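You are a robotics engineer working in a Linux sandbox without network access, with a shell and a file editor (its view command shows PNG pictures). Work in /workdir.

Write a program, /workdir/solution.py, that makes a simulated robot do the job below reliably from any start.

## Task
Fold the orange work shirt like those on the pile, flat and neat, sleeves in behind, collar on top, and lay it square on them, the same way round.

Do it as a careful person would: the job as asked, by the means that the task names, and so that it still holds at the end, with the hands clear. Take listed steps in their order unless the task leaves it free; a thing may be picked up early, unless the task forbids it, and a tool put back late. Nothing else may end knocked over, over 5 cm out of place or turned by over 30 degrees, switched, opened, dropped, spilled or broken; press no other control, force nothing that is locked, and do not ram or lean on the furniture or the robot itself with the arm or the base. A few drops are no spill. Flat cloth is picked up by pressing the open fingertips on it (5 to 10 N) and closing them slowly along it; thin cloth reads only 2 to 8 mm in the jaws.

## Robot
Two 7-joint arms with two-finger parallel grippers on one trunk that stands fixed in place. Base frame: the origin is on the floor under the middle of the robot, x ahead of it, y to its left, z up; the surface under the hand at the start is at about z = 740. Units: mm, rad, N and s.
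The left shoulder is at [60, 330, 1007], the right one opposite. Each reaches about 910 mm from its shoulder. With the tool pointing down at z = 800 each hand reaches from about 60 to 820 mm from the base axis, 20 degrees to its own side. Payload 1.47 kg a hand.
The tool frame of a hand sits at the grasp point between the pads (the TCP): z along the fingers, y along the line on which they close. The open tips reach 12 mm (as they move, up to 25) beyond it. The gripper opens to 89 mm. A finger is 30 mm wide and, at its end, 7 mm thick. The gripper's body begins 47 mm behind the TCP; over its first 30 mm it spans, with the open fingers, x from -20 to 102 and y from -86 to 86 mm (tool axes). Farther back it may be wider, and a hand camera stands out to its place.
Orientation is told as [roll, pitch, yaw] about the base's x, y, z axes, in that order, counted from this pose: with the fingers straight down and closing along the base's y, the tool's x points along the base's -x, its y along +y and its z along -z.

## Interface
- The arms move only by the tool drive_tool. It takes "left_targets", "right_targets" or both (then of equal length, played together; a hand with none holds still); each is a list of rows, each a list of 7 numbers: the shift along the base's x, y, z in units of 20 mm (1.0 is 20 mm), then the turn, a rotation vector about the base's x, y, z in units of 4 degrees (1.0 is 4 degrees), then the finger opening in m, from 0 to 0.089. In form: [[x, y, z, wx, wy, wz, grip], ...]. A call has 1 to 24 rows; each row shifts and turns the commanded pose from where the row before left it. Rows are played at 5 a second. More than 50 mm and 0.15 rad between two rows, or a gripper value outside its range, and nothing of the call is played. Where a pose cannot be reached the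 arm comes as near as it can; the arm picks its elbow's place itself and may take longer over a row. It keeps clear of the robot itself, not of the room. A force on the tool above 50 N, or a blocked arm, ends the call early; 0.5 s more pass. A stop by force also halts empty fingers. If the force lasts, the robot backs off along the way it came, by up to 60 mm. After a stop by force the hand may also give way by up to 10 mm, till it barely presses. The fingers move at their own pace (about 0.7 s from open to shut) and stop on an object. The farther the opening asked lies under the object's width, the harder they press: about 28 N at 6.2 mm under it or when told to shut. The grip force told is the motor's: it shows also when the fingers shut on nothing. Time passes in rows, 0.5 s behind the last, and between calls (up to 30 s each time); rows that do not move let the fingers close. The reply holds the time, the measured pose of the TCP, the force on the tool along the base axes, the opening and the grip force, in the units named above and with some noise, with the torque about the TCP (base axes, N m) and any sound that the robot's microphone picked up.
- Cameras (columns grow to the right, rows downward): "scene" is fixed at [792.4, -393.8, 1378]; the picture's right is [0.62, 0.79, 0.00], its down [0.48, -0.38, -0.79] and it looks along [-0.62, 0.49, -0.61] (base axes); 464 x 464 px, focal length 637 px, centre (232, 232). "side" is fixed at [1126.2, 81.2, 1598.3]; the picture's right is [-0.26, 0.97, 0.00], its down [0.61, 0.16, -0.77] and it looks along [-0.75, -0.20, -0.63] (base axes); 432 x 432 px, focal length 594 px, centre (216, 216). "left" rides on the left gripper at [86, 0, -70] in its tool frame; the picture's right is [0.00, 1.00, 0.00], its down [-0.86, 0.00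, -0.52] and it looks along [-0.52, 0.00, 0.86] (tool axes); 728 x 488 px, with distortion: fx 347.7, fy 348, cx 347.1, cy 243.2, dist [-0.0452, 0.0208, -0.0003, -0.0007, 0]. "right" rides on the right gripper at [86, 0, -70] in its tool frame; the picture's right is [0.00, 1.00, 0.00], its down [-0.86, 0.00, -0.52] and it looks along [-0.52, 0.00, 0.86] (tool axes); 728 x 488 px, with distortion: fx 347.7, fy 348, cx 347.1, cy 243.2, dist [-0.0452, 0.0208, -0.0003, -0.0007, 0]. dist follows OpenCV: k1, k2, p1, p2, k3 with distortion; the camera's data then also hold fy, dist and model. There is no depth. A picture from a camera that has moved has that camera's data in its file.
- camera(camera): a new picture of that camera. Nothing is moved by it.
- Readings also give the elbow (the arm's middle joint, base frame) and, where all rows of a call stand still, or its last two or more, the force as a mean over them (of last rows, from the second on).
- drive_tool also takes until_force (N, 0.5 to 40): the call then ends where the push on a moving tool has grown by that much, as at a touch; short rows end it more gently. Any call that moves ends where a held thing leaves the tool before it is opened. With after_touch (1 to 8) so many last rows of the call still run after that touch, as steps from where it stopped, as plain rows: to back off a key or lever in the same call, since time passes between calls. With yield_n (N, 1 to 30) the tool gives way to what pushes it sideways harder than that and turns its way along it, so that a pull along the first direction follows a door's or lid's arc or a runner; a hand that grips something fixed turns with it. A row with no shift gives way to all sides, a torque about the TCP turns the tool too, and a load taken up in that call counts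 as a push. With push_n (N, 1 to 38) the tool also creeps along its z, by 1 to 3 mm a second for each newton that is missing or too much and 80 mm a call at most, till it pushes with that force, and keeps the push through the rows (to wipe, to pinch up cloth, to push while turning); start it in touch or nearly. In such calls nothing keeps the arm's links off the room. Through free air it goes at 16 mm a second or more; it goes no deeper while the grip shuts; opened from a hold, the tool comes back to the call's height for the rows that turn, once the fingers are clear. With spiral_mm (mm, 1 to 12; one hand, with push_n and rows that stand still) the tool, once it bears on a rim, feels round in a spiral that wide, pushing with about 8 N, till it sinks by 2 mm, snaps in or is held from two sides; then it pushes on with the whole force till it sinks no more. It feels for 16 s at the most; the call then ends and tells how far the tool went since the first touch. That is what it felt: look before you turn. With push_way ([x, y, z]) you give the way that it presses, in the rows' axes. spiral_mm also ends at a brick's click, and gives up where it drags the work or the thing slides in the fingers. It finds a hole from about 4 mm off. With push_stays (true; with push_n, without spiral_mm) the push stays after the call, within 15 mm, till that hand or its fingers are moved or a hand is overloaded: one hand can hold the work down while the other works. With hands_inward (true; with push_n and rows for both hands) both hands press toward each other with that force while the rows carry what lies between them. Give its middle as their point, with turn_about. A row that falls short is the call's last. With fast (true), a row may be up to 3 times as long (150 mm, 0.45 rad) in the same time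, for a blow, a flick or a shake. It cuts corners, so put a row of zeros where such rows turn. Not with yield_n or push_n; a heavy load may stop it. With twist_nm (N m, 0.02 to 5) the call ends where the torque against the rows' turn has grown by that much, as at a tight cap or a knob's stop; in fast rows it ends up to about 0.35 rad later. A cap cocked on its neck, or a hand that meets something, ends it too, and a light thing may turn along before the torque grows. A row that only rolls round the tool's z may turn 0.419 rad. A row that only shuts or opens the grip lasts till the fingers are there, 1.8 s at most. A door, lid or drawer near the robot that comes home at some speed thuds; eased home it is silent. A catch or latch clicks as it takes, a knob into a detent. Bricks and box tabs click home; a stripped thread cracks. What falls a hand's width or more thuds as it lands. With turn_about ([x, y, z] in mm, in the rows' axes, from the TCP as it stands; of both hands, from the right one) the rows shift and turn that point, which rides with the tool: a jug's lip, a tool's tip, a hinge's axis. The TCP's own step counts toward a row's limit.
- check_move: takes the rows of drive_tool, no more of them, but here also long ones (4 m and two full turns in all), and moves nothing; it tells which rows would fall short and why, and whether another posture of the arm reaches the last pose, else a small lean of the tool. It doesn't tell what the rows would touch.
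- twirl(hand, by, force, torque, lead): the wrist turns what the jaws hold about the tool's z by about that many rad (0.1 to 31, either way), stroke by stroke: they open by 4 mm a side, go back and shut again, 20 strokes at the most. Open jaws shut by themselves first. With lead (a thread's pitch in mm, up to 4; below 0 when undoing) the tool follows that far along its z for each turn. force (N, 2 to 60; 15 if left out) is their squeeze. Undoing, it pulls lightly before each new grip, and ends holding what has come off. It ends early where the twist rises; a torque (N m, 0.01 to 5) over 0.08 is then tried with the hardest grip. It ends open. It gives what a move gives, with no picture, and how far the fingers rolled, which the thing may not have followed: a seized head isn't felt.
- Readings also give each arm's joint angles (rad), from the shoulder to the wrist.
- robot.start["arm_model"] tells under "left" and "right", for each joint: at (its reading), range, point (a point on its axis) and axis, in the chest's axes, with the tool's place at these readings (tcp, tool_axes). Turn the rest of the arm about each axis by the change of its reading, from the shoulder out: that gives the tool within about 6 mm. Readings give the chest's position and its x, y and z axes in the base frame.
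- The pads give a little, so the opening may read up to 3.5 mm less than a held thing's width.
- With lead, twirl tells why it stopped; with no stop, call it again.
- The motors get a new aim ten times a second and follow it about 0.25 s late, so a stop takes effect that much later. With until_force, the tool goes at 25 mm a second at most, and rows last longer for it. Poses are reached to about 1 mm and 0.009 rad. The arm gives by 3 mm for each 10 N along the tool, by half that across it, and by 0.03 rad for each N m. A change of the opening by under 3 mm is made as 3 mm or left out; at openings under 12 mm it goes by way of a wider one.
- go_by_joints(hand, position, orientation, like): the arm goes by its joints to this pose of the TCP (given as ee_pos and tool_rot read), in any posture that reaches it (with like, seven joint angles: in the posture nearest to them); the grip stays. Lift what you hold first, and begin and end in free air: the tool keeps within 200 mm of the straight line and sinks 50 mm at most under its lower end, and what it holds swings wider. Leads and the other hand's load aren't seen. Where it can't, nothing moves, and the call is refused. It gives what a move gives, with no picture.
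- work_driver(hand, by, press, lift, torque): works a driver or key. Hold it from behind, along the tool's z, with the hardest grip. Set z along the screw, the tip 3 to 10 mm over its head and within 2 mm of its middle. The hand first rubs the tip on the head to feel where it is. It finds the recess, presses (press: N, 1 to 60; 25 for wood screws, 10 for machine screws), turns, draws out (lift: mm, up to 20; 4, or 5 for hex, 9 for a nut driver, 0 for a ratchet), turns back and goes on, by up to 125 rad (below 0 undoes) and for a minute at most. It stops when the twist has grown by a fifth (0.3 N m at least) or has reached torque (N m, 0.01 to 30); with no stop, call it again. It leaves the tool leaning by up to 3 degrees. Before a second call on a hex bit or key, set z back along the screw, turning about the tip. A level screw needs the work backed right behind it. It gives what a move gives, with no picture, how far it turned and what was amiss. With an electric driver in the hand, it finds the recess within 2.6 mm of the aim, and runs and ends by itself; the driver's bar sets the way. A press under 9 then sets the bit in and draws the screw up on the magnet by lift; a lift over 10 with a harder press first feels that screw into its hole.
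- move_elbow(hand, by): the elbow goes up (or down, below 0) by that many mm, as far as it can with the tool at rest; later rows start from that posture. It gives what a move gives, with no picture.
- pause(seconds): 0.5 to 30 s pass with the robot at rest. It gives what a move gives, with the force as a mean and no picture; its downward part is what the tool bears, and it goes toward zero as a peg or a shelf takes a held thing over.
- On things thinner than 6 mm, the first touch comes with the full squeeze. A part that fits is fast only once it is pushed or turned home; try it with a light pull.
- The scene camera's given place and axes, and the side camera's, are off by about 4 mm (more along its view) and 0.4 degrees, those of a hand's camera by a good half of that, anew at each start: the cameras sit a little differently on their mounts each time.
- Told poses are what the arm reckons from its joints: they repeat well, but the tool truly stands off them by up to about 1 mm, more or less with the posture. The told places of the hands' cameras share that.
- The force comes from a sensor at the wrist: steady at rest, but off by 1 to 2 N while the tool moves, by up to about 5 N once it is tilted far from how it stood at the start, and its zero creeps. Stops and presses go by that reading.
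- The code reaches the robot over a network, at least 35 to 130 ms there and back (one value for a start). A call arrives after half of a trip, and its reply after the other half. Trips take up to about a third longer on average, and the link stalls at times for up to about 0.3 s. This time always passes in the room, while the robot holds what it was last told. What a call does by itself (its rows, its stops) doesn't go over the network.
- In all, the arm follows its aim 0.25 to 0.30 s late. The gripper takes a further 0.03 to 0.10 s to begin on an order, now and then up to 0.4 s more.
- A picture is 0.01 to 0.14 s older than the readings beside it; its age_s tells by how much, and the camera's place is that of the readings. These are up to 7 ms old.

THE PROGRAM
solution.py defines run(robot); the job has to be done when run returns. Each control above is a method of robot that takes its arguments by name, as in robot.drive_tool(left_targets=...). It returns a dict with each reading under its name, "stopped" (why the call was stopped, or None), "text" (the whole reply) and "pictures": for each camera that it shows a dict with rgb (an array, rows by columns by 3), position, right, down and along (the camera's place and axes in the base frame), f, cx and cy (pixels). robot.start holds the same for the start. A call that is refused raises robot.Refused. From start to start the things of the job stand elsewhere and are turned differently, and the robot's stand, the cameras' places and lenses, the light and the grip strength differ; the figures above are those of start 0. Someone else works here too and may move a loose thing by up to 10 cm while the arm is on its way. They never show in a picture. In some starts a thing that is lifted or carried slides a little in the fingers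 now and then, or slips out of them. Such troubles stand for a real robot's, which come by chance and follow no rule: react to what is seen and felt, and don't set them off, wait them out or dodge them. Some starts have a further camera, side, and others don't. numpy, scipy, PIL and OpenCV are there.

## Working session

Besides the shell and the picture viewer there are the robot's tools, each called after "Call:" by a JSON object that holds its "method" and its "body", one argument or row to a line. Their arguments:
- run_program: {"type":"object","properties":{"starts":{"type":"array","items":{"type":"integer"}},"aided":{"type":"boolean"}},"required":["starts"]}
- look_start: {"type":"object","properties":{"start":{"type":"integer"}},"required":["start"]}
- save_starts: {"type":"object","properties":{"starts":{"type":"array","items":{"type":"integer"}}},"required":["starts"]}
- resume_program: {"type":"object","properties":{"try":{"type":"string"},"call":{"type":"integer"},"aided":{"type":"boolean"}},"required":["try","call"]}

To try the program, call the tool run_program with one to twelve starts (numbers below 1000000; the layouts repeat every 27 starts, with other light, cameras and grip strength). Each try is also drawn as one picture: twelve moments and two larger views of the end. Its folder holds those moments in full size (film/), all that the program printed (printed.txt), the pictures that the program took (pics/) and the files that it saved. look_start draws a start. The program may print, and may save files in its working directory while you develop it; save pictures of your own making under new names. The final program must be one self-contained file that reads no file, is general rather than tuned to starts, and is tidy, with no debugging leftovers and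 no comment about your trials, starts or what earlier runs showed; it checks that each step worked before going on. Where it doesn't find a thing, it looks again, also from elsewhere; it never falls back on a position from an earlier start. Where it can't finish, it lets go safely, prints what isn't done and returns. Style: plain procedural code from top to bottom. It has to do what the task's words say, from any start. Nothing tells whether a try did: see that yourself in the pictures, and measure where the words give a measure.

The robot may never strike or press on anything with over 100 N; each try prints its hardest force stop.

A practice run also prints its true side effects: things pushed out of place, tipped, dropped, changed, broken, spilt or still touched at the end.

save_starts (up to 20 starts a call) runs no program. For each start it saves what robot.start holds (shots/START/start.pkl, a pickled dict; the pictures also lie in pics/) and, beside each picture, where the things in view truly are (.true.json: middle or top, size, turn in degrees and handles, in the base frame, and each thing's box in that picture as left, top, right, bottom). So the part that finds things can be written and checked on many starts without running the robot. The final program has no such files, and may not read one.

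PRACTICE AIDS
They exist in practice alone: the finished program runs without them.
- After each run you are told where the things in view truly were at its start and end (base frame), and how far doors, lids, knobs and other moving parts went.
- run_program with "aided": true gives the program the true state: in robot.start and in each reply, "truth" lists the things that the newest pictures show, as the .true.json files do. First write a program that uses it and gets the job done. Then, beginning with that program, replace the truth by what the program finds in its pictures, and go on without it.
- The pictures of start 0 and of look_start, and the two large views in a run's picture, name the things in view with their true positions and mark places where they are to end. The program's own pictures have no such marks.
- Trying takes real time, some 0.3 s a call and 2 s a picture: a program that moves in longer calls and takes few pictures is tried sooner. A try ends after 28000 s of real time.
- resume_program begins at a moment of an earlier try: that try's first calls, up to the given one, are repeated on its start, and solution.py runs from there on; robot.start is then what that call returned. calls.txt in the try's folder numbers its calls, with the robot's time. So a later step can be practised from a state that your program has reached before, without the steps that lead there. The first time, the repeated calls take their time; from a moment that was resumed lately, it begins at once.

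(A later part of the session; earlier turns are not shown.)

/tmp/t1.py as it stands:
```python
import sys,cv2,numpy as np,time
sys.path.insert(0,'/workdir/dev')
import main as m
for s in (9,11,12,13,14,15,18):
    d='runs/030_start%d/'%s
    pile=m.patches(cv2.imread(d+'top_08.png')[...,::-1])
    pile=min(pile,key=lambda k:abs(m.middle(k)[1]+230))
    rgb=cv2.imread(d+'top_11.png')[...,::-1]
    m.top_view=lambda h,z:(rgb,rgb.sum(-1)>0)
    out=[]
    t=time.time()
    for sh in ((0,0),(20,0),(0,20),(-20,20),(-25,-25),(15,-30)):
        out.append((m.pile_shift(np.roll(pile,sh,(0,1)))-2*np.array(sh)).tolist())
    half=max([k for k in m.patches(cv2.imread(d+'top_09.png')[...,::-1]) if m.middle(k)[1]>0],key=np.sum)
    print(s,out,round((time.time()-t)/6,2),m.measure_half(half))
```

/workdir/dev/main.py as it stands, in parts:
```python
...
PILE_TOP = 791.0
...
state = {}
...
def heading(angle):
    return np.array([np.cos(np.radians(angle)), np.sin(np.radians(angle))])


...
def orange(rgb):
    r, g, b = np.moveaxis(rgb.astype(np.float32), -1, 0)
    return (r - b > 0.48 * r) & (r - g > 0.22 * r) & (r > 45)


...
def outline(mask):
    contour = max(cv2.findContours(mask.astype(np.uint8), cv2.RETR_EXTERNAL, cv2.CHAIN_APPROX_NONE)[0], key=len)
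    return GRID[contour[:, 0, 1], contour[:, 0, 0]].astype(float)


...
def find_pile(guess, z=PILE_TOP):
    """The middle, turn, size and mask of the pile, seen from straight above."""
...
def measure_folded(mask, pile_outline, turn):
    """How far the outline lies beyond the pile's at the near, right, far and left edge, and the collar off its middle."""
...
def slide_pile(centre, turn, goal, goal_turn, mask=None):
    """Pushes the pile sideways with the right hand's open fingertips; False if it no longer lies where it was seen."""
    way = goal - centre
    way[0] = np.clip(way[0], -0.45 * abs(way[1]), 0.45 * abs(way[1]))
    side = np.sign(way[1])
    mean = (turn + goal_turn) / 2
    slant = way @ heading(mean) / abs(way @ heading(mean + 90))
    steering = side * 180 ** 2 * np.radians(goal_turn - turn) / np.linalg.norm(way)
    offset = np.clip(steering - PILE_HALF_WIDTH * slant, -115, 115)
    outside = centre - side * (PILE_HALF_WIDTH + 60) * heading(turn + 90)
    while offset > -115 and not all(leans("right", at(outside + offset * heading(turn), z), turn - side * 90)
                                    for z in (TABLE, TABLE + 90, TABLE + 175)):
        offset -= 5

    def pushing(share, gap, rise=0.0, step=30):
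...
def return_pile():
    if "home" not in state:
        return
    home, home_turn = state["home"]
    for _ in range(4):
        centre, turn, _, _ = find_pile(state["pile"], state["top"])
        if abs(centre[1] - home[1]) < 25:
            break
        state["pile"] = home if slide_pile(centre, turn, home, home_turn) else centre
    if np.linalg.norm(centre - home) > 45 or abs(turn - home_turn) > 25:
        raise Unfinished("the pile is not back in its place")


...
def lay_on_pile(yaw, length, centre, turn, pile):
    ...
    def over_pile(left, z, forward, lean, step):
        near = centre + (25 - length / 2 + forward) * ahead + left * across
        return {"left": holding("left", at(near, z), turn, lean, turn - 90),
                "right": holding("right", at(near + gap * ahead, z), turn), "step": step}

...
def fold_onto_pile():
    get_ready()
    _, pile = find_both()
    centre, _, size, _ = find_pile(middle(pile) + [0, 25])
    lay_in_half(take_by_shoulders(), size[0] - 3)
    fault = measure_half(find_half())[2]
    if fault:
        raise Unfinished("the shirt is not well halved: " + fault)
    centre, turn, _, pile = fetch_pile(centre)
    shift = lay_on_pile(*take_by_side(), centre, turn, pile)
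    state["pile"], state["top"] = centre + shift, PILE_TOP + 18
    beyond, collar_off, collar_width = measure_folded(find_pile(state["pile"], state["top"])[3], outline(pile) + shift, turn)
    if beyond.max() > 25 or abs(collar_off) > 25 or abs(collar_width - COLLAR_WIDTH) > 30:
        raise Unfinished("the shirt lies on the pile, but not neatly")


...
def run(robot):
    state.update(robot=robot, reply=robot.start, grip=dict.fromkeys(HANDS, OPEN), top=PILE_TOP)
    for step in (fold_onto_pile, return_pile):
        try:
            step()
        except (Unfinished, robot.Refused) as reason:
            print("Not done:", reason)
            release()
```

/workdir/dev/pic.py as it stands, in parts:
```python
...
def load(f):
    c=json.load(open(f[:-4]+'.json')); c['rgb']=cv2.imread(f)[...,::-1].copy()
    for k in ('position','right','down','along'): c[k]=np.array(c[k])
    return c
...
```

View /tmp/s.png

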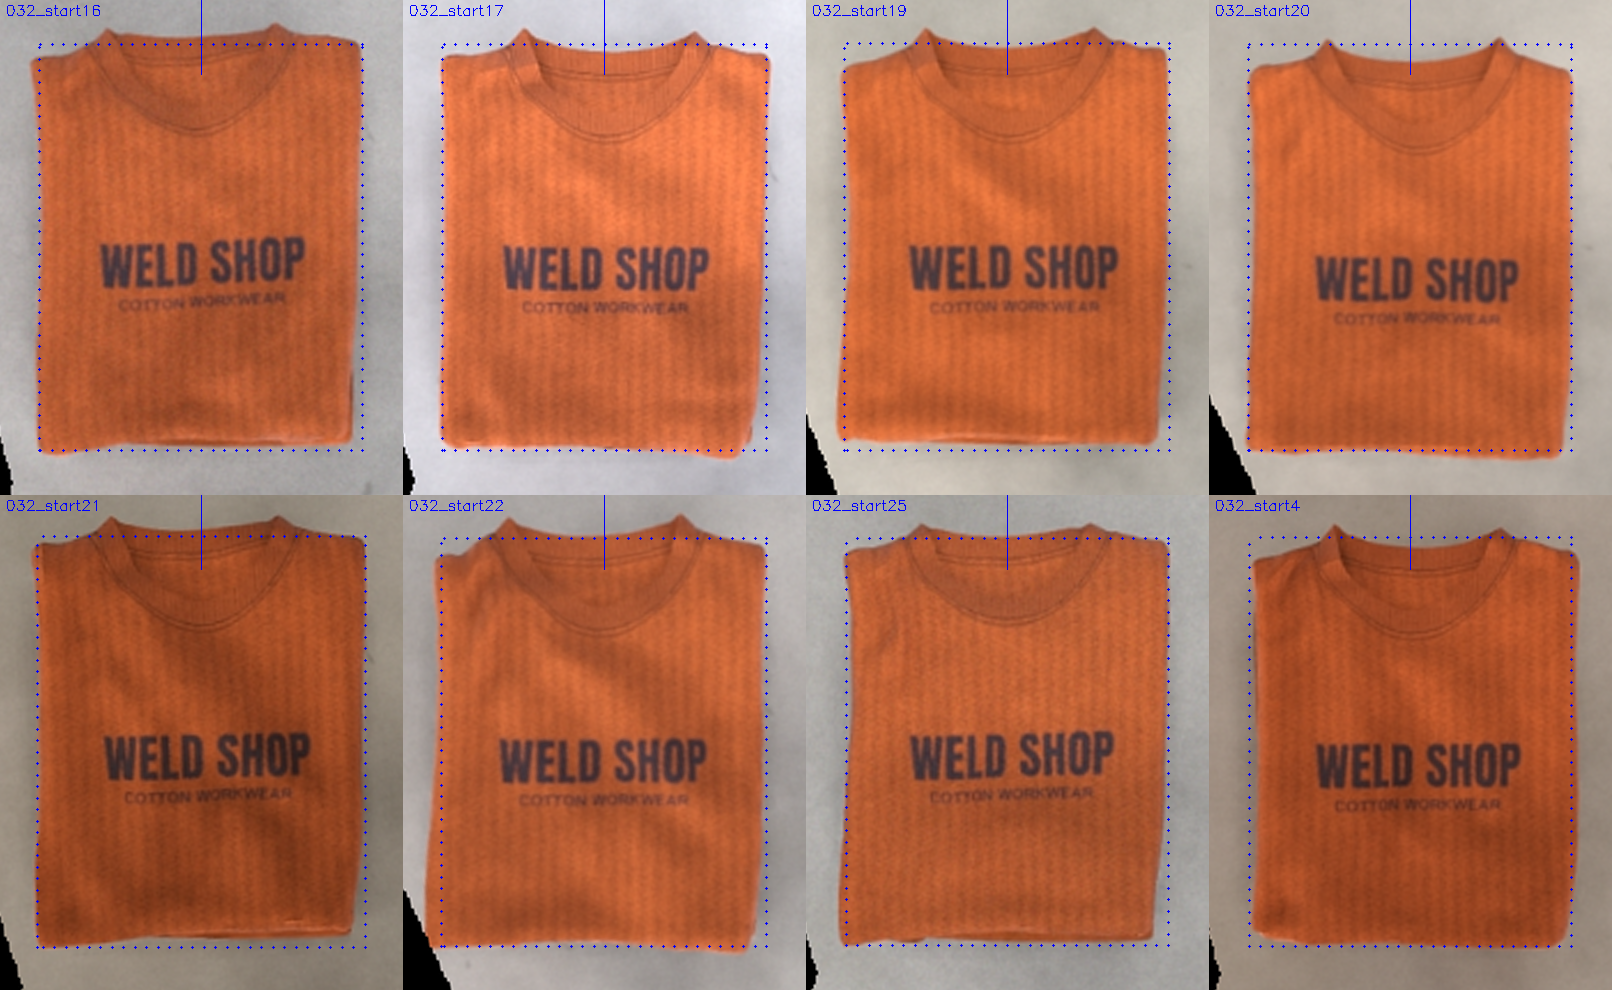

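```bash
cd /workdir && for d in runs/030_* runs/032_*; do echo -n "$d "; grep "find_pile" $d/log.txt | sed 's/.*-> \[//; s/, \[3[0-9][0-9], [0-9]*\], .mask.\]//' | tr '\n' '|'; echo; done; sed -n '/measure_folded/,$p' runs/032_start19/log.txt | cut -c1-150; sed -n '/view 6/,/view 8/p' runs/032_start19/log.txt | cut -c1-150
```

```text
runs/030_start11 [508, -568], 17.9|[507, -566], 17.4|[499, -235], 0.0|[504, -237], 2.2|[505, -237], 2.2|[532, -568], 21.3|
runs/030_start12 [599, -458], 0.0|[599, -458], 0.0|[566, -232], 0.0|[571, -234], 0.5|[571, -234], 0.5|[600, -462], 1.8|
runs/030_start13 [556, -439], 15.4|[555, -439], 15.0|[548, -227], -1.6|[555, -225], -1.8|[555, -225], -1.8|[564, -436], 15.6|
runs/030_start14 [454, -578], -8.6|[453, -579], -8.0|[500, -229], -5.7|[510, -227], -4.1|[510, -227], -3.9|[460, -582], -6.7|
runs/030_start15 [488, -477], 4.9|[488, -477], 4.9|[501, -229], -0.8|[501, -226], 0.0|[501, -227], 0.0|[499, -477], 6.4|
runs/030_start18 [532, -439], -11.5|[532, -439], -11.5|[539, -237], -9.5|[545, -243], -7.8|[545, -243], -8.0|[527, -450], -10.2|
runs/030_start4 [438, -607], 5.6|[436, -607], 5.2|[487, -234], -0.8|
runs/030_start9 [506, -594], -3.2|[506, -595], -3.1|[508, -229], -1.6|[514, -230], 0.5|[514, -228], 0.5|[508, -597], -1.5|
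runs/032_start16 [482, -459], -3.3|[481, -459], -3.2|[499, -226], -0.8|[506, -224], 0.0|[506, -223], 0.0|[489, -458], -1.7|
runs/032_start17 [472, -483], 15.6|[472, -483], 15.4|[490, -227], -0.8|[493, -223], -2.4|[494, -223], -2.5|[492, -474], 15.3|
runs/032_start19 [533, -525], -8.1|[532, -525], -8.0|[536, -230], -6.3|[546, -227], -7.2|[546, -228], -7.1|[524, -522], -9.0|
runs/032_start20 [562, -546], -12.1|[562, -546], -12.3|[573, -232], -10.4|[572, -231], -10.9|[572, -231], -10.8|[553, -544], -12.2|
runs/032_start21 [537, -506], -5.6|[536, -506], -5.6|[538, -230], -3.2|[548, -229], -2.6|[545, -229], -2.9|[532, -509], -5.9|
runs/032_start22 [544, -479], -14.4|[544, -480], -13.8|[553, -229], -9.7|[563, -223], -10.6|[562, -223], -10.6|[535, -471], -14.8|
runs/032_start25 [427, -569], -3.3|[427, -569], -3.2|[493, -228], 0.0|[498, -225], -1.2|[499, -225], -1.2|[443, -571], -2.8|
runs/032_start4 [437, -607], 5.2|[437, -608], 5.7|[486, -234], 0.0|[491, -238], -0.5|[490, -238], -0.4|[453, -617], 6.3|
   measure_folded -> [[-6, -2, 12, 6], -7.5, 145.8]
#61 d1 t=128.1/1150 r[483, -230, 1222] F[-0.5, 0.4, 0.7] w88.7 
   view 13 809.0
   find_pile -> [[546, -228], -7.1, [361, 284], 'mask']
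#63 d13 t=131.7/1156 r[560, -34, 929] F[0.3, -0.1, 0.0] w88.7 
#64 d2 t=132.7/1157 r[558, -33, 858] F[0.4, -0.1, -0.3] w88.7 
#65 d4 t=137.4/1162 r[560, -34, 759] F[0.4, -0.3, -0.1] w88.7 
#66 d4 t=138.8/1180 r[552, -141, 761] F[1.0, 2.6, 0.9] w88.7 
#67 d3 t=140.1/1207 r[550, -218, 758] F[0.4, 2.8, 0.6] w88.7 
#68 d3 t=141.4/1228 r[546, -292, 759] F[-0.4, 2.4, 1.2] w88.7 
#69 d3 t=142.7/1246 r[545, -365, 760] F[0.5, 2.0, 1.0] w88.7 
#70 d5 t=144.4/1250 r[547, -342, 928] F[-0.2, -0.1, -0.5] w88.7 
#71 d12 t=147.5/1253 r[480, -524, 1223] F[0.0, 0.0, 0.2] w88.7 
   truth own [[647, -514, 800], [637, -567, 800], [578, -458, 800], [543, -575, 808]] neck [683.0, -554.0, 800.0] top 836.0 corners [[683, -408, 809],
   truth pile [511.0, -524.0, 789.0] -9.0
   view 14 809.0
   find_pile -> [[524, -522], -9.0, [361, 284], 'mask']
   view 6 791.0
   find_pile -> [[532, -525], -8.0, [355, 282], 'mask']
#33 d14 t=70.7/639 r[525, -721, 930] F[-0.1, -0.1, 0.1] w88.7 
   view 7 791.0
   mismatch -> 0.0
#35 d2 t=72.1/642 r[525, -721, 858] F[0.1, -0.6, 0.0] w88.7 
#36 d4 t=76.8/646 r[525, -721, 759] F[-0.2, -0.3, 0.1] w88.7 
#37 d4 t=78.4/650 r[530, -611, 760] F[0.2, -2.6, 1.8] w88.7 
#38 d3 t=79.6/654 r[530, -536, 759] F[0.2, -3.1, 0.2] w88.7 
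#39 d3 t=80.9/658 r[531, -460, 758] F[0.0, -2.1, 0.2] w88.7 
#40 d3 t=82.2/662 r[530, -386, 760] F[0.3, -1.5, 0.9] w88.7 
#41 d5 t=83.9/666 r[527, -411, 928] F[-0.2, 0.1, -0.1] w88.7 
#42 d14 t=88.2/671 r[480, -225, 1221] F[-0.1, 0.3, 0.5] w88.7 
   truth pile [534.0, -230.0, 789.0] -7.0
   view 8 791.0
```

```bash
cd /workdir && ls shots | sort -n | tr '\n' ' ' && python3 - <<'E'
s=open('dev/main.py').read()
def sub(a,b):
    global s
    assert s.count(a)==1,(s.count(a),a)
    s=s.replace(a,b)
sub('''    way = goal - centre
    way[0] = np.clip(way[0], -0.45 * abs(way[1]), 0.45 * abs(way[1]))
    side = np.sign(way[1])
    mean = (turn + goal_turn) / 2
''','''    way, mean = goal - centre, (turn + goal_turn) / 2
    way += 0.3 * (way @ heading(mean)) * heading(mean)      # the pile lags behind fingers that go aslant
    way[0] = np.clip(way[0], -0.45 * abs(way[1]), 0.45 * abs(way[1]))
    side = np.sign(way[1])
''')
sub('near = centre + (25 - length / 2 + forward) * ahead + left * across','near = centre + (22 - length / 2 + forward) * ahead + (left - 2) * across')
sub('''    state["pile"], state["top"] = centre + shift, PILE_TOP + 18
    beyond, collar_off, collar_width = measure_folded(find_pile(state["pile"], state["top"])[3], outline(pile) + shift, turn)
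''','''    state["pile"], state["top"] = centre + shift, PILE_TOP + 18
    seen, _, _, folded = find_pile(state["pile"], state["top"])
    state["overhang"] = np.clip(seen - state["pile"], -15, 15)
    beyond, collar_off, collar_width = measure_folded(folded, outline(pile) + shift, turn)
''')
sub('''        centre, turn, _, _ = find_pile(state["pile"], state["top"])
        if abs''','''        seen, turn, _, _ = find_pile(state["pile"], state["top"])
        centre = seen - state["overhang"]
        if abs''')
sub('top=PILE_TOP)','top=PILE_TOP, overhang=0)')
open('dev/main.py','w').write(s)
w=open('dev/wrap.py').read()
w=w.replace('top=PILE_TOP)','top=PILE_TOP, overhang=0)')
open('dev/wrap.py','w').write(w)
E
```

```text
0 1 2 3 4 5 6 7 8 9 10 11 12 13 14 15 16 17 18 19 20 21 22 23 24 25 26 27 28 29 
```

Call:
{"method": "save_starts", "body": {
  "starts": [300,301,302,303,304,305,306,307,308,309,310,311,312,313,314,315,316,317,318,319]
}}

```text
shots/300: start.pkl, pics/000_scene.true.json, pics/000_right.true.json, pics/000_left.true.json, pics/000_side.true.json
shots/301: start.pkl, pics/000_scene.true.json, pics/000_right.true.json, pics/000_left.true.json, pics/000_side.true.json
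shots/302: start.pkl, pics/000_scene.true.json, pics/000_right.true.json, pics/000_left.true.json, pics/000_side.true.json
shots/303: start.pkl, pics/000_scene.true.json, pics/000_right.true.json, pics/000_left.true.json, pics/000_side.true.json
shots/304: start.pkl, pics/000_scene.true.json, pics/000_right.true.json, pics/000_left.true.json, pics/000_side.true.json
shots/305: start.pkl, pics/000_scene.true.json, pics/000_right.true.json, pics/000_left.true.json, pics/000_side.true.json
shots/306: start.pkl, pics/000_scene.true.json, pics/000_right.true.json, pics/000_left.true.json, pics/000_side.true.json
shots/307: start.pkl, pics/000_scene.true.json, pics/000_right.true.json, pics/000_left.true.json, pics/000_side.true.json
shots/308: start.pkl, pics/000_scene.true.json, pics/000_right.true.json, pics/000_left.true.json, pics/000_side.true.json
shots/309: start.pkl, pics/000_scene.true.json, pics/000_right.true.json, pics/000_left.true.json, pics/000_side.true.json
shots/310: start.pkl, pics/000_scene.true.json, pics/000_right.true.json, pics/000_left.true.json, pics/000_side.true.json
shots/311: start.pkl, pics/000_scene.true.json, pics/000_right.true.json, pics/000_left.true.json, pics/000_side.true.json
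shots/312: start.pkl, pics/000_scene.true.json, pics/000_right.true.json, pics/000_left.true.json, pics/000_side.true.json
shots/313: start.pkl, pics/000_scene.true.json, pics/000_right.true.json, pics/000_left.true.json, pics/000_side.true.json
shots/314: start.pkl, pics/000_scene.true.json, pics/000_right.true.json, pics/000_left.true.json, pics/000_side.true.json
shots/315: start.pkl, pics/000_scene.true.json, pics/000_right.true.json, pics/000_left.true.json, pics/000_side.true.json
shots/316: start.pkl, pics/000_scene.true.json, pics/000_right.true.json, pics/000_left.true.json, pics/000_side.true.json
shots/317: start.pkl, pics/000_scene.true.json, pics/000_right.true.json, pics/000_left.true.json, pics/000_side.true.json
shots/318: start.pkl, pics/000_scene.true.json, pics/000_right.true.json, pics/000_left.true.json, pics/000_side.true.json
shots/319: start.pkl, pics/000_scene.true.json, pics/000_right.true.json, pics/000_left.true.json, pics/000_side.true.json
```

Call:
{"method": "save_starts", "body": {
  "starts": [70320,70321,70322,70323,70324,70325,70326,70327,70328,70329,970330,970331,970332,970333,970334,970335,970336,970337,970338,970339]
}}

```text
shots/70320: start.pkl, pics/000_scene.true.json, pics/000_right.true.json, pics/000_left.true.json, pics/000_side.true.json
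shots/70321: start.pkl, pics/000_scene.true.json, pics/000_right.true.json, pics/000_left.true.json, pics/000_side.true.json
shots/70322: start.pkl, pics/000_scene.true.json, pics/000_right.true.json, pics/000_left.true.json, pics/000_side.true.json
shots/70323: start.pkl, pics/000_scene.true.json, pics/000_right.true.json, pics/000_left.true.json, pics/000_side.true.json
shots/70324: start.pkl, pics/000_scene.true.json, pics/000_right.true.json, pics/000_left.true.json, pics/000_side.true.json
shots/70325: start.pkl, pics/000_scene.true.json, pics/000_right.true.json, pics/000_left.true.json, pics/000_side.true.json
shots/70326: start.pkl, pics/000_scene.true.json, pics/000_right.true.json, pics/000_left.true.json, pics/000_side.true.json
shots/70327: start.pkl, pics/000_scene.true.json, pics/000_right.true.json, pics/000_left.true.json, pics/000_side.true.json
shots/70328: start.pkl, pics/000_scene.true.json, pics/000_right.true.json, pics/000_left.true.json, pics/000_side.true.json
shots/70329: start.pkl, pics/000_scene.true.json, pics/000_right.true.json, pics/000_left.true.json, pics/000_side.true.json
shots/970330: start.pkl, pics/000_scene.true.json, pics/000_right.true.json, pics/000_left.true.json, pics/000_side.true.json
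shots/970331: start.pkl, pics/000_scene.true.json, pics/000_right.true.json, pics/000_left.true.json, pics/000_side.true.json
shots/970332: start.pkl, pics/000_scene.true.json, pics/000_right.true.json, pics/000_left.true.json, pics/000_side.true.json
shots/970333: start.pkl, pics/000_scene.true.json, pics/000_right.true.json, pics/000_left.true.json, pics/000_side.true.json
shots/970334: start.pkl, pics/000_scene.true.json, pics/000_right.true.json, pics/000_left.true.json, pics/000_side.true.json
shots/970335: start.pkl, pics/000_scene.true.json, pics/000_right.true.json, pics/000_left.true.json, pics/000_side.true.json
shots/970336: start.pkl, pics/000_scene.true.json, pics/000_right.true.json, pics/000_left.true.json, pics/000_side.true.json
shots/970337: start.pkl, pics/000_scene.true.json, pics/000_right.true.json, pics/000_left.true.json, pics/000_side.true.json
shots/970338: start.pkl, pics/000_scene.true.json, pics/000_right.true.json, pics/000_left.true.json, pics/000_side.true.json
shots/970339: start.pkl, pics/000_scene.true.json, pics/000_right.true.json, pics/000_left.true.json, pics/000_side.true.json
```

```bash
cd /workdir && cat > /tmp/t2.py <<'E'
import sys,cv2,numpy as np,pickle,os,json
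sys.path.insert(0,'/workdir/dev')
import main as m
from scipy import ndimage
ims=[]
S=sorted(int(x) for x in os.listdir('shots'))
for s in S:
    d=pickle.load(open('shots/%d/start.pkl'%s,'rb'))
    line='%d L%d'%(s,s%27)
    for h in ('left','right'):
        rgb=d['pictures'][h]['rgb']; f=rgb.astype(float); r,g,b=np.moveaxis(f,-1,0)
        o=m.orange(rgb); core=ndimage.binary_erosion(o,iterations=4)
        sat=(r-b)/np.maximum(r,1); rg=(r-g)/np.maximum(r,1)
        bg=ndimage.binary_erosion(~o,iterations=8)&(f.max(-1)>90)
        if core.sum()>500: line+=' | %s cloth sat %.2f rg %.2f r %3.0f'%(h[0],np.percentile(sat[core],2),np.percentile(rg[core],2),np.percentile(r[core],1))
        else: line+=' | %s'%h[0]+' '*29
        line+=' bg sat %.2f rg %.2f'%(np.percentile(sat[bg],98),np.percentile(rg[bg],98))
    t=[x for x in json.load(open('shots/%d/pics/000_side.true.json'%s))] if os.path.exists('shots/%d/pics/000_side.true.json'%s) else []
    if s>=300:
        print(line, np.round(d['left_ee_pos']).tolist(), np.round(d['chest position']).tolist() if 'chest position' in d else '')
        im=cv2.resize(d['pictures']['right']['rgb'][...,::-1],(218,146)); cv2.putText(im,str(s),(3,15),0,.5,(255,0,0),2); ims.append(im)
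cv2.imwrite('/tmp/s.png',np.vstack([np.hstack(ims[k:k+8]) for k in range(0,40,8)]))
E
python3 /tmp/t2.py
```

```text
300 L3 | l cloth sat 0.61 rg 0.46 r  80 bg sat 0.16 rg 0.09 | r cloth sat 0.64 rg 0.47 r  69 bg sat 0.12 rg 0.06 [494.0, 357.0, 1062.0] [-0.0, 0.0, 1007.0]
301 L4 | l cloth sat 0.56 rg 0.43 r  94 bg sat 0.04 rg 0.04 | r cloth sat 0.57 rg 0.44 r  88 bg sat 0.02 rg 0.04 [385.0, 72.0, 1054.0] [-0.0, -0.0, 1007.0]
302 L5 | l cloth sat 0.61 rg 0.46 r 106 bg sat 0.12 rg 0.07 | r cloth sat 0.60 rg 0.45 r  81 bg sat 0.07 rg 0.03 [431.0, 171.0, 1042.0] [-0.0, 0.0, 1007.0]
303 L6 | l cloth sat 0.58 rg 0.43 r  91 bg sat 0.06 rg 0.03 | r cloth sat 0.56 rg 0.40 r  62 bg sat -0.04 rg -0.04 [435.0, 158.0, 1026.0] [-0.0, -0.0, 1007.0]
304 L7 | l cloth sat 0.54 rg 0.41 r  94 bg sat -0.05 rg -0.02 | r cloth sat 0.60 rg 0.45 r  93 bg sat 0.00 rg 0.02 [366.0, 139.0, 1079.0] [0.0, -0.0, 1007.0]
305 L8 | l cloth sat 0.64 rg 0.46 r  77 bg sat 0.23 rg 0.11 | r cloth sat 0.64 rg 0.47 r  82 bg sat 0.21 rg 0.10 [500.0, 206.0, 990.0] [0.0, 0.0, 1007.0]
306 L9 | l cloth sat 0.61 rg 0.46 r  86 bg sat 0.12 rg 0.06 | r cloth sat 0.60 rg 0.46 r 105 bg sat 0.09 rg 0.05 [463.0, 0.0, 1050.0] [0.0, -0.0, 1007.0]
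307 L10 | l cloth sat 0.61 rg 0.45 r  81 bg sat 0.13 rg 0.06 | r cloth sat 0.61 rg 0.46 r  80 bg sat 0.14 rg 0.07 [404.0, 225.0, 1080.0] [0.0, 0.0, 1007.0]
308 L11 | l cloth sat 0.61 rg 0.45 r 108 bg sat 0.20 rg 0.10 | r cloth sat 0.60 rg 0.43 r  87 bg sat 0.11 rg 0.03 [424.0, 186.0, 1020.0] [-0.0, 0.0, 1007.0]
309 L12 | l cloth sat 0.55 rg 0.42 r  90 bg sat 0.09 rg 0.05 | r cloth sat 0.58 rg 0.43 r  83 bg sat 0.07 rg 0.04 [475.0, 245.0, 995.0] [0.0, -0.0, 1007.0]
310 L13 | l cloth sat 0.58 rg 0.41 r  85 bg sat 0.09 rg 0.04 | r cloth sat 0.57 rg 0.41 r  87 bg sat 0.07 rg 0.04 [408.0, 218.0, 1048.0] [-0.0, -0.0, 1007.0]
311 L14 | l cloth sat 0.60 rg 0.45 r  96 bg sat 0.13 rg 0.07 | r cloth sat 0.61 rg 0.46 r 114 bg sat 0.14 rg 0.08 [383.0, 79.0, 1086.0] [-0.0, -0.0, 1007.0]
312 L15 | l cloth sat 0.62 rg 0.45 r  88 bg sat 0.14 rg 0.05 | r cloth sat 0.62 rg 0.45 r  79 bg sat 0.14 rg 0.05 [426.0, 180.0, 1027.0] [-0.0, 0.0, 1007.0]
313 L16 | l cloth sat 0.60 rg 0.43 r 100 bg sat 0.15 rg 0.06 | r cloth sat 0.61 rg 0.43 r  94 bg sat 0.15 rg 0.06 [411.0, 213.0, 1039.0] [-0.0, -0.0, 1007.0]
314 L17 | l cloth sat 0.54 rg 0.41 r  94 bg sat 0.03 rg 0.01 | r cloth sat 0.60 rg 0.45 r  77 bg sat 0.09 rg 0.04 [408.0, 220.0, 1026.0] [-0.0, -0.0, 1007.0]
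315 L18 | l cloth sat 0.57 rg 0.44 r  84 bg sat 0.07 rg 0.06 | r cloth sat 0.58 rg 0.44 r  81 bg sat 0.05 rg 0.04 [433.0, 313.0, 1046.0] [-0.0, -0.0, 1007.0]
316 L19 | l cloth sat 0.64 rg 0.47 r 107 bg sat 0.18 rg 0.10 | r cloth sat 0.62 rg 0.46 r 116 bg sat 0.14 rg 0.07 [382.0, 86.0, 1071.0] [-0.0, -0.0, 1007.0]
317 L20 | l cloth sat 0.61 rg 0.44 r  93 bg sat 0.15 rg 0.06 | r cloth sat 0.57 rg 0.41 r  98 bg sat 0.10 rg 0.03 [445.0, 125.0, 1006.0] [-0.0, -0.0, 1007.0]
318 L21 | l cloth sat 0.58 rg 0.42 r 114 bg sat 0.09 rg 0.04 | r cloth sat 0.59 rg 0.43 r 107 bg sat 0.09 rg 0.04 [432.0, 164.0, 1017.0] [0.0, -0.0, 1007.0]
319 L22 | l cloth sat 0.57 rg 0.43 r  78 bg sat 0.01 rg 0.00 | r cloth sat 0.60 rg 0.44 r  94 bg sat 0.03 rg 0.01 [362.0, 152.0, 1089.0] [-0.0, -0.0, 1007.0]
70320 L12 | l cloth sat 0.60 rg 0.44 r  63 bg sat 0.13 rg 0.06 | r cloth sat 0.59 rg 0.43 r  99 bg sat 0.14 rg 0.06 [362.0, 150.0, 1094.0] [0.0, -0.0, 1007.0]
70321 L13 | l cloth sat 0.59 rg 0.44 r  87 bg sat 0.05 rg 0.02 | r cloth sat 0.59 rg 0.43 r  96 bg sat 0.10 rg 0.04 [407.0, 222.0, 1099.0] [0.0, 0.0, 1007.0]
70322 L14 | l cloth sat 0.58 rg 0.43 r  92 bg sat 0.06 rg 0.03 | r cloth sat 0.60 rg 0.45 r  94 bg sat 0.08 rg 0.04 [453.0, 93.0, 1038.0] [0.0, -0.0, 1007.0]
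70323 L15 | l cloth sat 0.60 rg 0.44 r 104 bg sat 0.12 rg 0.06 | r cloth sat 0.59 rg 0.43 r  91 bg sat 0.11 rg 0.06 [414.0, 206.0, 1082.0] [-0.0, -0.0, 1007.0]
70324 L16 | l cloth sat 0.60 rg 0.45 r  79 bg sat 0.13 rg 0.07 | r cloth sat 0.61 rg 0.46 r  93 bg sat 0.15 rg 0.10 [411.0, 213.0, 1040.0] [0.0, 0.0, 1007.0]
70325 L17 | l cloth sat 0.56 rg 0.43 r  95 bg sat 0.01 rg 0.02 | r cloth sat 0.58 rg 0.45 r  80 bg sat 0.06 rg 0.06 [570.0, 245.0, 997.0] [-0.0, 0.0, 1007.0]
70326 L18 | l cloth sat 0.57 rg 0.42 r 114 bg sat 0.08 rg 0.04 | r cloth sat 0.58 rg 0.43 r 101 bg sat 0.07 rg 0.04 [410.0, 214.0, 1048.0] [0.0, -0.0, 1007.0]
70327 L19 | l cloth sat 0.57 rg 0.42 r  88 bg sat 0.06 rg 0.03 | r cloth sat 0.57 rg 0.41 r  84 bg sat 0.03 rg 0.00 [374.0, 117.0, 1072.0] [0.0, -0.0, 1007.0]
70328 L20 | l cloth sat 0.56 rg 0.43 r  94 bg sat 0.02 rg 0.02 | r cloth sat 0.60 rg 0.46 r  99 bg sat 0.13 rg 0.10 [377.0, 105.0, 1084.0] [-0.0, 0.0, 1007.0]
70329 L21 | l cloth sat 0.60 rg 0.44 r  83 bg sat 0.07 rg 0.02 | r cloth sat 0.59 rg 0.43 r  78 bg sat 0.10 rg 0.05 [422.0, 189.0, 1072.0] [-0.0, 0.0, 1007.0]
970330 L4 | l cloth sat 0.65 rg 0.48 r  88 bg sat 0.19 rg 0.09 | r cloth sat 0.64 rg 0.47 r  91 bg sat 0.19 rg 0.09 [391.0, 27.0, 1099.0] [-0.0, -0.0, 1007.0]
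970331 L5 | l cloth sat 0.60 rg 0.43 r 121 bg sat 0.14 rg 0.06 | r cloth sat 0.60 rg 0.44 r 112 bg sat 0.11 rg 0.05 [421.0, 192.0, 1061.0] [0.0, 0.0, 1007.0]
970332 L6 | l cloth sat 0.63 rg 0.47 r  91 bg sat 0.18 rg 0.10 | r cloth sat 0.62 rg 0.46 r  72 bg sat 0.15 rg 0.09 [407.0, 222.0, 1078.0] [-0.0, -0.0, 1007.0]
970333 L7 | l cloth sat 0.57 rg 0.43 r  71 bg sat 0.04 rg 0.02 | r cloth sat 0.59 rg 0.43 r  91 bg sat 0.05 rg 0.01 [372.0, 122.0, 1088.0] [-0.0, -0.0, 1007.0]
970334 L8 | l cloth sat 0.63 rg 0.47 r 108 bg sat 0.22 rg 0.11 | r cloth sat 0.64 rg 0.48 r  95 bg sat 0.22 rg 0.12 [407.0, 219.0, 1073.0] [0.0, -0.0, 1007.0]
970335 L9 | l cloth sat 0.59 rg 0.44 r  96 bg sat 0.11 rg 0.06 | r cloth sat 0.62 rg 0.47 r  86 bg sat 0.12 rg 0.07 [456.0, 81.0, 991.0] [0.0, -0.0, 1007.0]
970336 L10 | l cloth sat 0.60 rg 0.45 r  78 bg sat 0.12 rg 0.06 | r cloth sat 0.61 rg 0.45 r 104 bg sat 0.11 rg 0.05 [423.0, 188.0, 1050.0] [-0.0, 0.0, 1007.0]
970337 L11 | l cloth sat 0.53 rg 0.39 r  99 bg sat -0.03 rg -0.04 | r cloth sat 0.59 rg 0.45 r  88 bg sat 0.08 rg 0.05 [428.0, 177.0, 1031.0] [0.0, -0.0, 1007.0]
970338 L12 | l cloth sat 0.54 rg 0.40 r 116 bg sat 0.04 rg 0.00 | r cloth sat 0.57 rg 0.42 r  93 bg sat 0.04 rg 0.01 [407.0, 221.0, 1057.0] [-0.0, -0.0, 1007.0]
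970339 L13 | l cloth sat 0.58 rg 0.43 r  99 bg sat 0.05 rg 0.02 | r cloth sat 0.60 rg 0.44 r  67 bg sat 0.09 rg 0.04 [402.0, 230.0, 1071.0] [0.0, 0.0, 1007.0]
```

View /tmp/s.png

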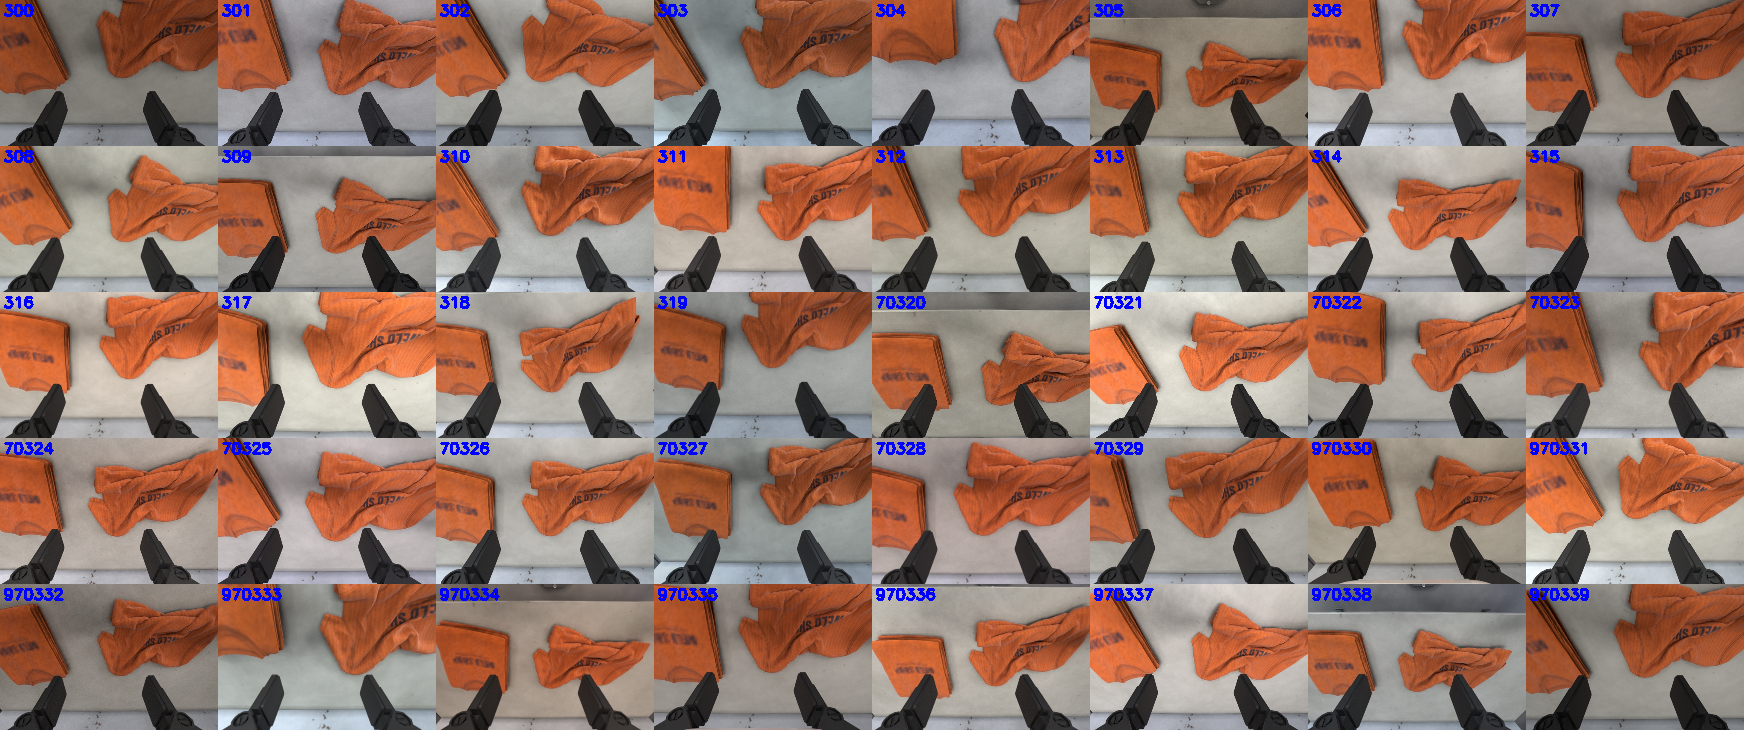

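```bash
cd /workdir && cat > /tmp/t3.py <<'E'
import sys,cv2,numpy as np,pickle,os,json,glob
sys.path.insert(0,'/workdir/dev')
import main as m
from scipy import ndimage
S=sorted((int(x) for x in os.listdir('shots')),key=lambda s:(s%27,s))
for s in S:
    th={}
    for f in glob.glob('shots/%d/pics/*.true.json'%s):
        j=json.load(open(f)); j=j if isinstance(j,list) else j.get('things',j)
        for t in j:
            c=t.get('centre') or t.get('middle')
            if 'own_corners' in t: th['shirt']=(c[:2],t.get('neck')[:2])
            elif c[2]>780: th['pile']=(c[:2],t['yaw']+90)
    d=pickle.load(open('shots/%d/start.pkl'%s,'rb'))
    meds=[]
    for h in ('left','right'):
        rgb=d['pictures'][h]['rgb']; r,g,b=np.moveaxis(rgb.astype(float),-1,0); o=m.orange(rgb)
        meds.append(round(float(np.median(((r-b)/np.maximum(r,1))[o])),2))
    print('L%d'%(s%27),s,th.get('shirt'),th.get('pile'),meds)
E
python3 /tmp/t3.py
```

```text
L0 0 ([408.0, -37.0], [518.0, -38.0]) ([506.0, -603.0], 6.0) [0.72, 0.74]
L0 27 ([408.0, -37.0], [518.0, -38.0]) ([506.0, -603.0], 6.0) [0.72, 0.72]
L1 1 ([405.0, -105.0], [509.0, -139.0]) ([546.0, -624.0], 15.0) [0.71, 0.73]
L1 28 ([405.0, -105.0], [509.0, -139.0]) ([546.0, -624.0], 15.0) [0.76, 0.76]
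L2 2 ([397.0, -33.0], [504.0, -53.0]) ([469.0, -537.0], -3.0) [0.76, 0.75]
L2 29 ([397.0, -33.0], [504.0, -53.0]) ([469.0, -537.0], -3.0) [0.74, 0.77]
L3 3 ([433.0, 113.0], [535.0, 74.0]) None [0.74, 0.74]
L3 300 ([433.0, 113.0], [535.0, 74.0]) ([519.0, -437.0], 12.0) [0.75, 0.76]
L4 4 ([457.0, -75.0], [559.0, -112.0]) ([439.0, -601.0], 5.0) [0.77, 0.77]
L4 301 ([457.0, -75.0], [559.0, -112.0]) ([439.0, -601.0], 5.0) [0.69, 0.7]
L4 970330 ([457.0, -74.0], [559.0, -112.0]) ([440.0, -601.0], 5.0) [0.76, 0.77]
L5 5 ([461.0, 65.0], [553.0, 6.0]) ([504.0, -442.0], 18.0) [0.69, 0.74]
L5 302 ([461.0, 66.0], [553.0, 6.0]) ([504.0, -442.0], 18.0) [0.73, 0.72]
L5 970331 ([461.0, 65.0], [553.0, 6.0]) ([504.0, -442.0], 18.0) [0.72, 0.72]
L6 6 ([421.0, 74.0], [526.0, 44.0]) None [0.71, 0.71]
L6 303 ([421.0, 74.0], [526.0, 44.0]) ([496.0, -504.0], 12.0) [0.72, 0.69]
L6 970332 ([421.0, 74.0], [526.0, 44.0]) None [0.75, 0.74]
L7 7 ([491.0, -19.0], [600.0, -32.0]) ([459.0, -523.0], -4.0) [0.72, 0.73]
L7 304 ([491.0, -19.0], [600.0, -32.0]) ([459.0, -523.0], -4.0) [0.66, 0.72]
L7 970333 ([491.0, -19.0], [600.0, -32.0]) ([459.0, -523.0], -4.0) [0.71, 0.72]
L8 8 ([544.0, 87.0], [644.0, 43.0]) ([570.0, -438.0], -11.0) [0.7, 0.72]
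L8 305 ([544.0, 87.0], [644.0, 43.0]) None [0.77, 0.76]
L8 970334 ([544.0, 87.0], [644.0, 43.0]) None [0.75, 0.76]
L9 9 ([413.0, -117.0], [520.0, -137.0]) ([510.0, -597.0], -4.0) [0.73, 0.73]
L9 306 ([413.0, -117.0], [520.0, -137.0]) ([510.0, -597.0], -4.0) [0.74, 0.73]
L9 970335 ([413.0, -117.0], [520.0, -137.0]) ([510.0, -597.0], -4.0) [0.73, 0.75]
L10 10 ([463.0, 65.0], [572.0, 55.0]) ([604.0, -431.0], 0.0) [0.74, 0.75]
L10 307 ([463.0, 65.0], [572.0, 55.0]) ([604.0, -431.0], 0.0) [0.73, 0.74]
L10 970336 ([463.0, 65.0], [572.0, 55.0]) None [0.74, 0.72]
L11 11 ([518.0, 26.0], [616.0, -25.0]) None [0.62, 0.66]
L11 308 ([518.0, 26.0], [616.0, -25.0]) ([510.0, -561.0], 16.0) [0.74, 0.72]
L11 970337 ([518.0, 26.0], [616.0, -25.0]) None [0.66, 0.71]
L12 12 ([579.0, 85.0], [677.0, 38.0]) ([601.0, -459.0], 1.0) [0.71, 0.69]
L12 309 ([579.0, 85.0], [677.0, 38.0]) ([601.0, -459.0], 1.0) [0.69, 0.71]
L12 70320 ([579.0, 85.0], [677.0, 38.0]) ([601.0, -459.0], 1.0) [0.72, 0.72]
L12 970338 ([579.0, 85.0], [677.0, 38.0]) None [0.68, 0.69]
L13 13 ([455.0, 110.0], [561.0, 81.0]) None [0.74, 0.73]
L13 310 ([455.0, 110.0], [561.0, 81.0]) ([559.0, -437.0], 15.0) [0.71, 0.7]
L13 70321 ([455.0, 110.0], [561.0, 81.0]) None [0.71, 0.7]
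L13 970339 ([455.0, 110.0], [561.0, 81.0]) ([559.0, -437.0], 15.0) [0.71, 0.73]
L14 14 ([451.0, -83.0], [561.0, -86.0]) ([454.0, -578.0], -9.0) [0.75, 0.75]
L14 311 ([451.0, -83.0], [561.0, -86.0]) ([454.0, -578.0], -9.0) [0.73, 0.74]
L14 70322 ([451.0, -83.0], [561.0, -86.0]) ([454.0, -578.0], -9.0) [0.72, 0.73]
L15 15 ([420.0, 57.0], [530.0, 54.0]) ([494.0, -476.0], 4.0) [0.71, 0.69]
L15 312 ([420.0, 57.0], [530.0, 54.0]) ([494.0, -476.0], 4.0) [0.75, 0.75]
L15 70323 ([420.0, 57.0], [530.0, 54.0]) ([494.0, -476.0], 4.0) [0.73, 0.72]
L16 16 ([446.0, 63.0], [555.0, 51.0]) ([484.0, -460.0], -4.0) [0.7, 0.72]
L16 313 ([446.0, 63.0], [555.0, 51.0]) ([484.0, -460.0], -4.0) [0.73, 0.74]
L16 70324 ([446.0, 63.0], [555.0, 51.0]) None [0.74, 0.73]
L17 17 ([488.0, 48.0], [594.0, 22.0]) ([473.0, -483.0], 15.0) [0.7, 0.67]
L17 314 ([488.0, 48.0], [594.0, 22.0]) None [0.68, 0.71]
L17 70325 ([488.0, 48.0], [594.0, 22.0]) ([473.0, -483.0], 15.0) [0.7, 0.7]
L18 18 ([452.0, 96.0], [559.0, 77.0]) None [0.68, 0.71]
L18 315 ([452.0, 96.0], [559.0, 77.0]) ([536.0, -432.0], -13.0) [0.71, 0.71]
L18 70326 ([452.0, 96.0], [559.0, 77.0]) None [0.71, 0.71]
L19 19 ([386.0, -1.0], [496.0, -5.0]) ([530.0, -524.0], -9.0) [0.73, 0.74]
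L19 316 ([386.0, -1.0], [496.0, -5.0]) ([530.0, -524.0], -9.0) [0.75, 0.74]
L19 70327 ([386.0, -1.0], [496.0, -5.0]) ([530.0, -524.0], -9.0) [0.71, 0.71]
L20 20 ([458.0, -15.0], [563.0, -47.0]) None [0.74, 0.73]
L20 317 ([458.0, -15.0], [563.0, -47.0]) ([567.0, -546.0], -13.0) [0.75, 0.71]
L20 70328 ([458.0, -15.0], [563.0, -47.0]) ([567.0, -546.0], -13.0) [0.69, 0.73]
L21 21 ([452.0, 15.0], [561.0, 21.0]) ([537.0, -502.0], -6.0) [0.76, 0.76]
L21 318 ([452.0, 15.0], [561.0, 21.0]) None [0.71, 0.72]
L21 70329 ([452.0, 15.0], [561.0, 21.0]) ([537.0, -502.0], -6.0) [0.72, 0.72]
L22 22 ([361.0, 6.0], [470.0, -9.0]) ([546.0, -483.0], -15.0) [0.69, 0.72]
L22 319 ([361.0, 6.0], [470.0, -9.0]) ([546.0, -483.0], -15.0) [0.71, 0.72]
L23 23 ([508.0, -93.0], [617.0, -85.0]) ([650.0, -602.0], -7.0) [0.72, 0.77]
L24 24 ([418.0, -77.0], [522.0, -109.0]) ([534.0, -613.0], 17.0) [0.73, 0.72]
L25 25 ([510.0, -37.0], [607.0, -88.0]) ([429.0, -570.0], -4.0) [0.69, 0.71]
L26 26 ([466.0, 96.0], [573.0, 74.0]) ([600.0, -432.0], 14.0) [0.7, 0.7]
```

```bash
cd /workdir && python3 - <<'E'
s=open('dev/main.py').read()
a='''    return (r - b > 0.48 * r) & (r - g > 0.22 * r) & (r > 45)
'''
b='''    strength = (r - b) / np.maximum(r, 1)
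    likely = (strength > 0.4) & (r - g > 0.22 * r) & (r > 45)
    return likely & (strength > 0.66 * np.median(strength[likely])) if likely.any() else likely
'''
assert a in s
open('dev/main.py','w').write(s.replace(a,b))
E
cat dev/main.py dev/wrap.py > solution.py && python3 /tmp/t1.py | cut -c1-230
```

```text
9 [[0.0, 0.0], [4.0, 2.0], [4.0, 2.0], [4.0, 2.0], [4.0, 2.0], [4.0, 2.0]] 0.09 ({'left': array([675.38315645, 342.67171258]), 'right': array([667.75843475,  97.0140537 ])}, np.float64(363.28798015199413), None)
11 [[0.0, 0.0], [6.0, 8.0], [6.0, 8.0], [6.0, 8.0], [6.0, 8.0], [6.0, 8.0]] 0.08 ({'left': array([688.50302963, 346.69822552]), 'right': array([676.23371962, 101.58854904])}, np.float64(363.74919075598484), None)
12 [[0.0, 0.0], [8.0, 8.0], [8.0, 4.0], [8.0, 4.0], [8.0, 14.0], [8.0, 14.0]] 0.08 ({'left': array([692.18726132, 340.17660072]), 'right': array([675.63067072,  83.92021158])}, np.float64(352.42768616523017), None)
13 [[0.0, 0.0], [4.0, 10.0], [4.0, 6.0], [4.0, 8.0], [4.0, 14.0], [4.0, 16.0]] 0.08 ({'left': array([690.41513693, 339.48573348]), 'right': array([671.45749966,  85.73429594])}, np.float64(354.7608307617037), None)
14 [[0.0, 0.0], [2.0, 2.0], [2.0, 2.0], [2.0, 2.0], [2.0, 4.0], [2.0, 4.0]] 0.08 ({'left': array([684.72700309, 337.82518951]), 'right': array([668.94456444,  89.086534  ])}, np.float64(360.27150248018916), None)
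15 [[0.0, 0.0], [4.0, 6.0], [4.0, 6.0], [4.0, 6.0], [4.0, 6.0], [4.0, 6.0]] 0.08 ({'left': array([678.40386246, 351.33555918]), 'right': array([666.77019381, 109.72903473])}, np.float64(367.2251960611762), None)
18 [[0.0, 0.0], [4.0, 4.0], [4.0, 4.0], [4.0, 4.0], [4.0, 4.0], [4.0, 4.0]] 0.08 ({'left': array([690.91287682, 350.91221045]), 'right': array([666.96971143, 112.02508626])}, np.float64(370.3544105647611), None)
```

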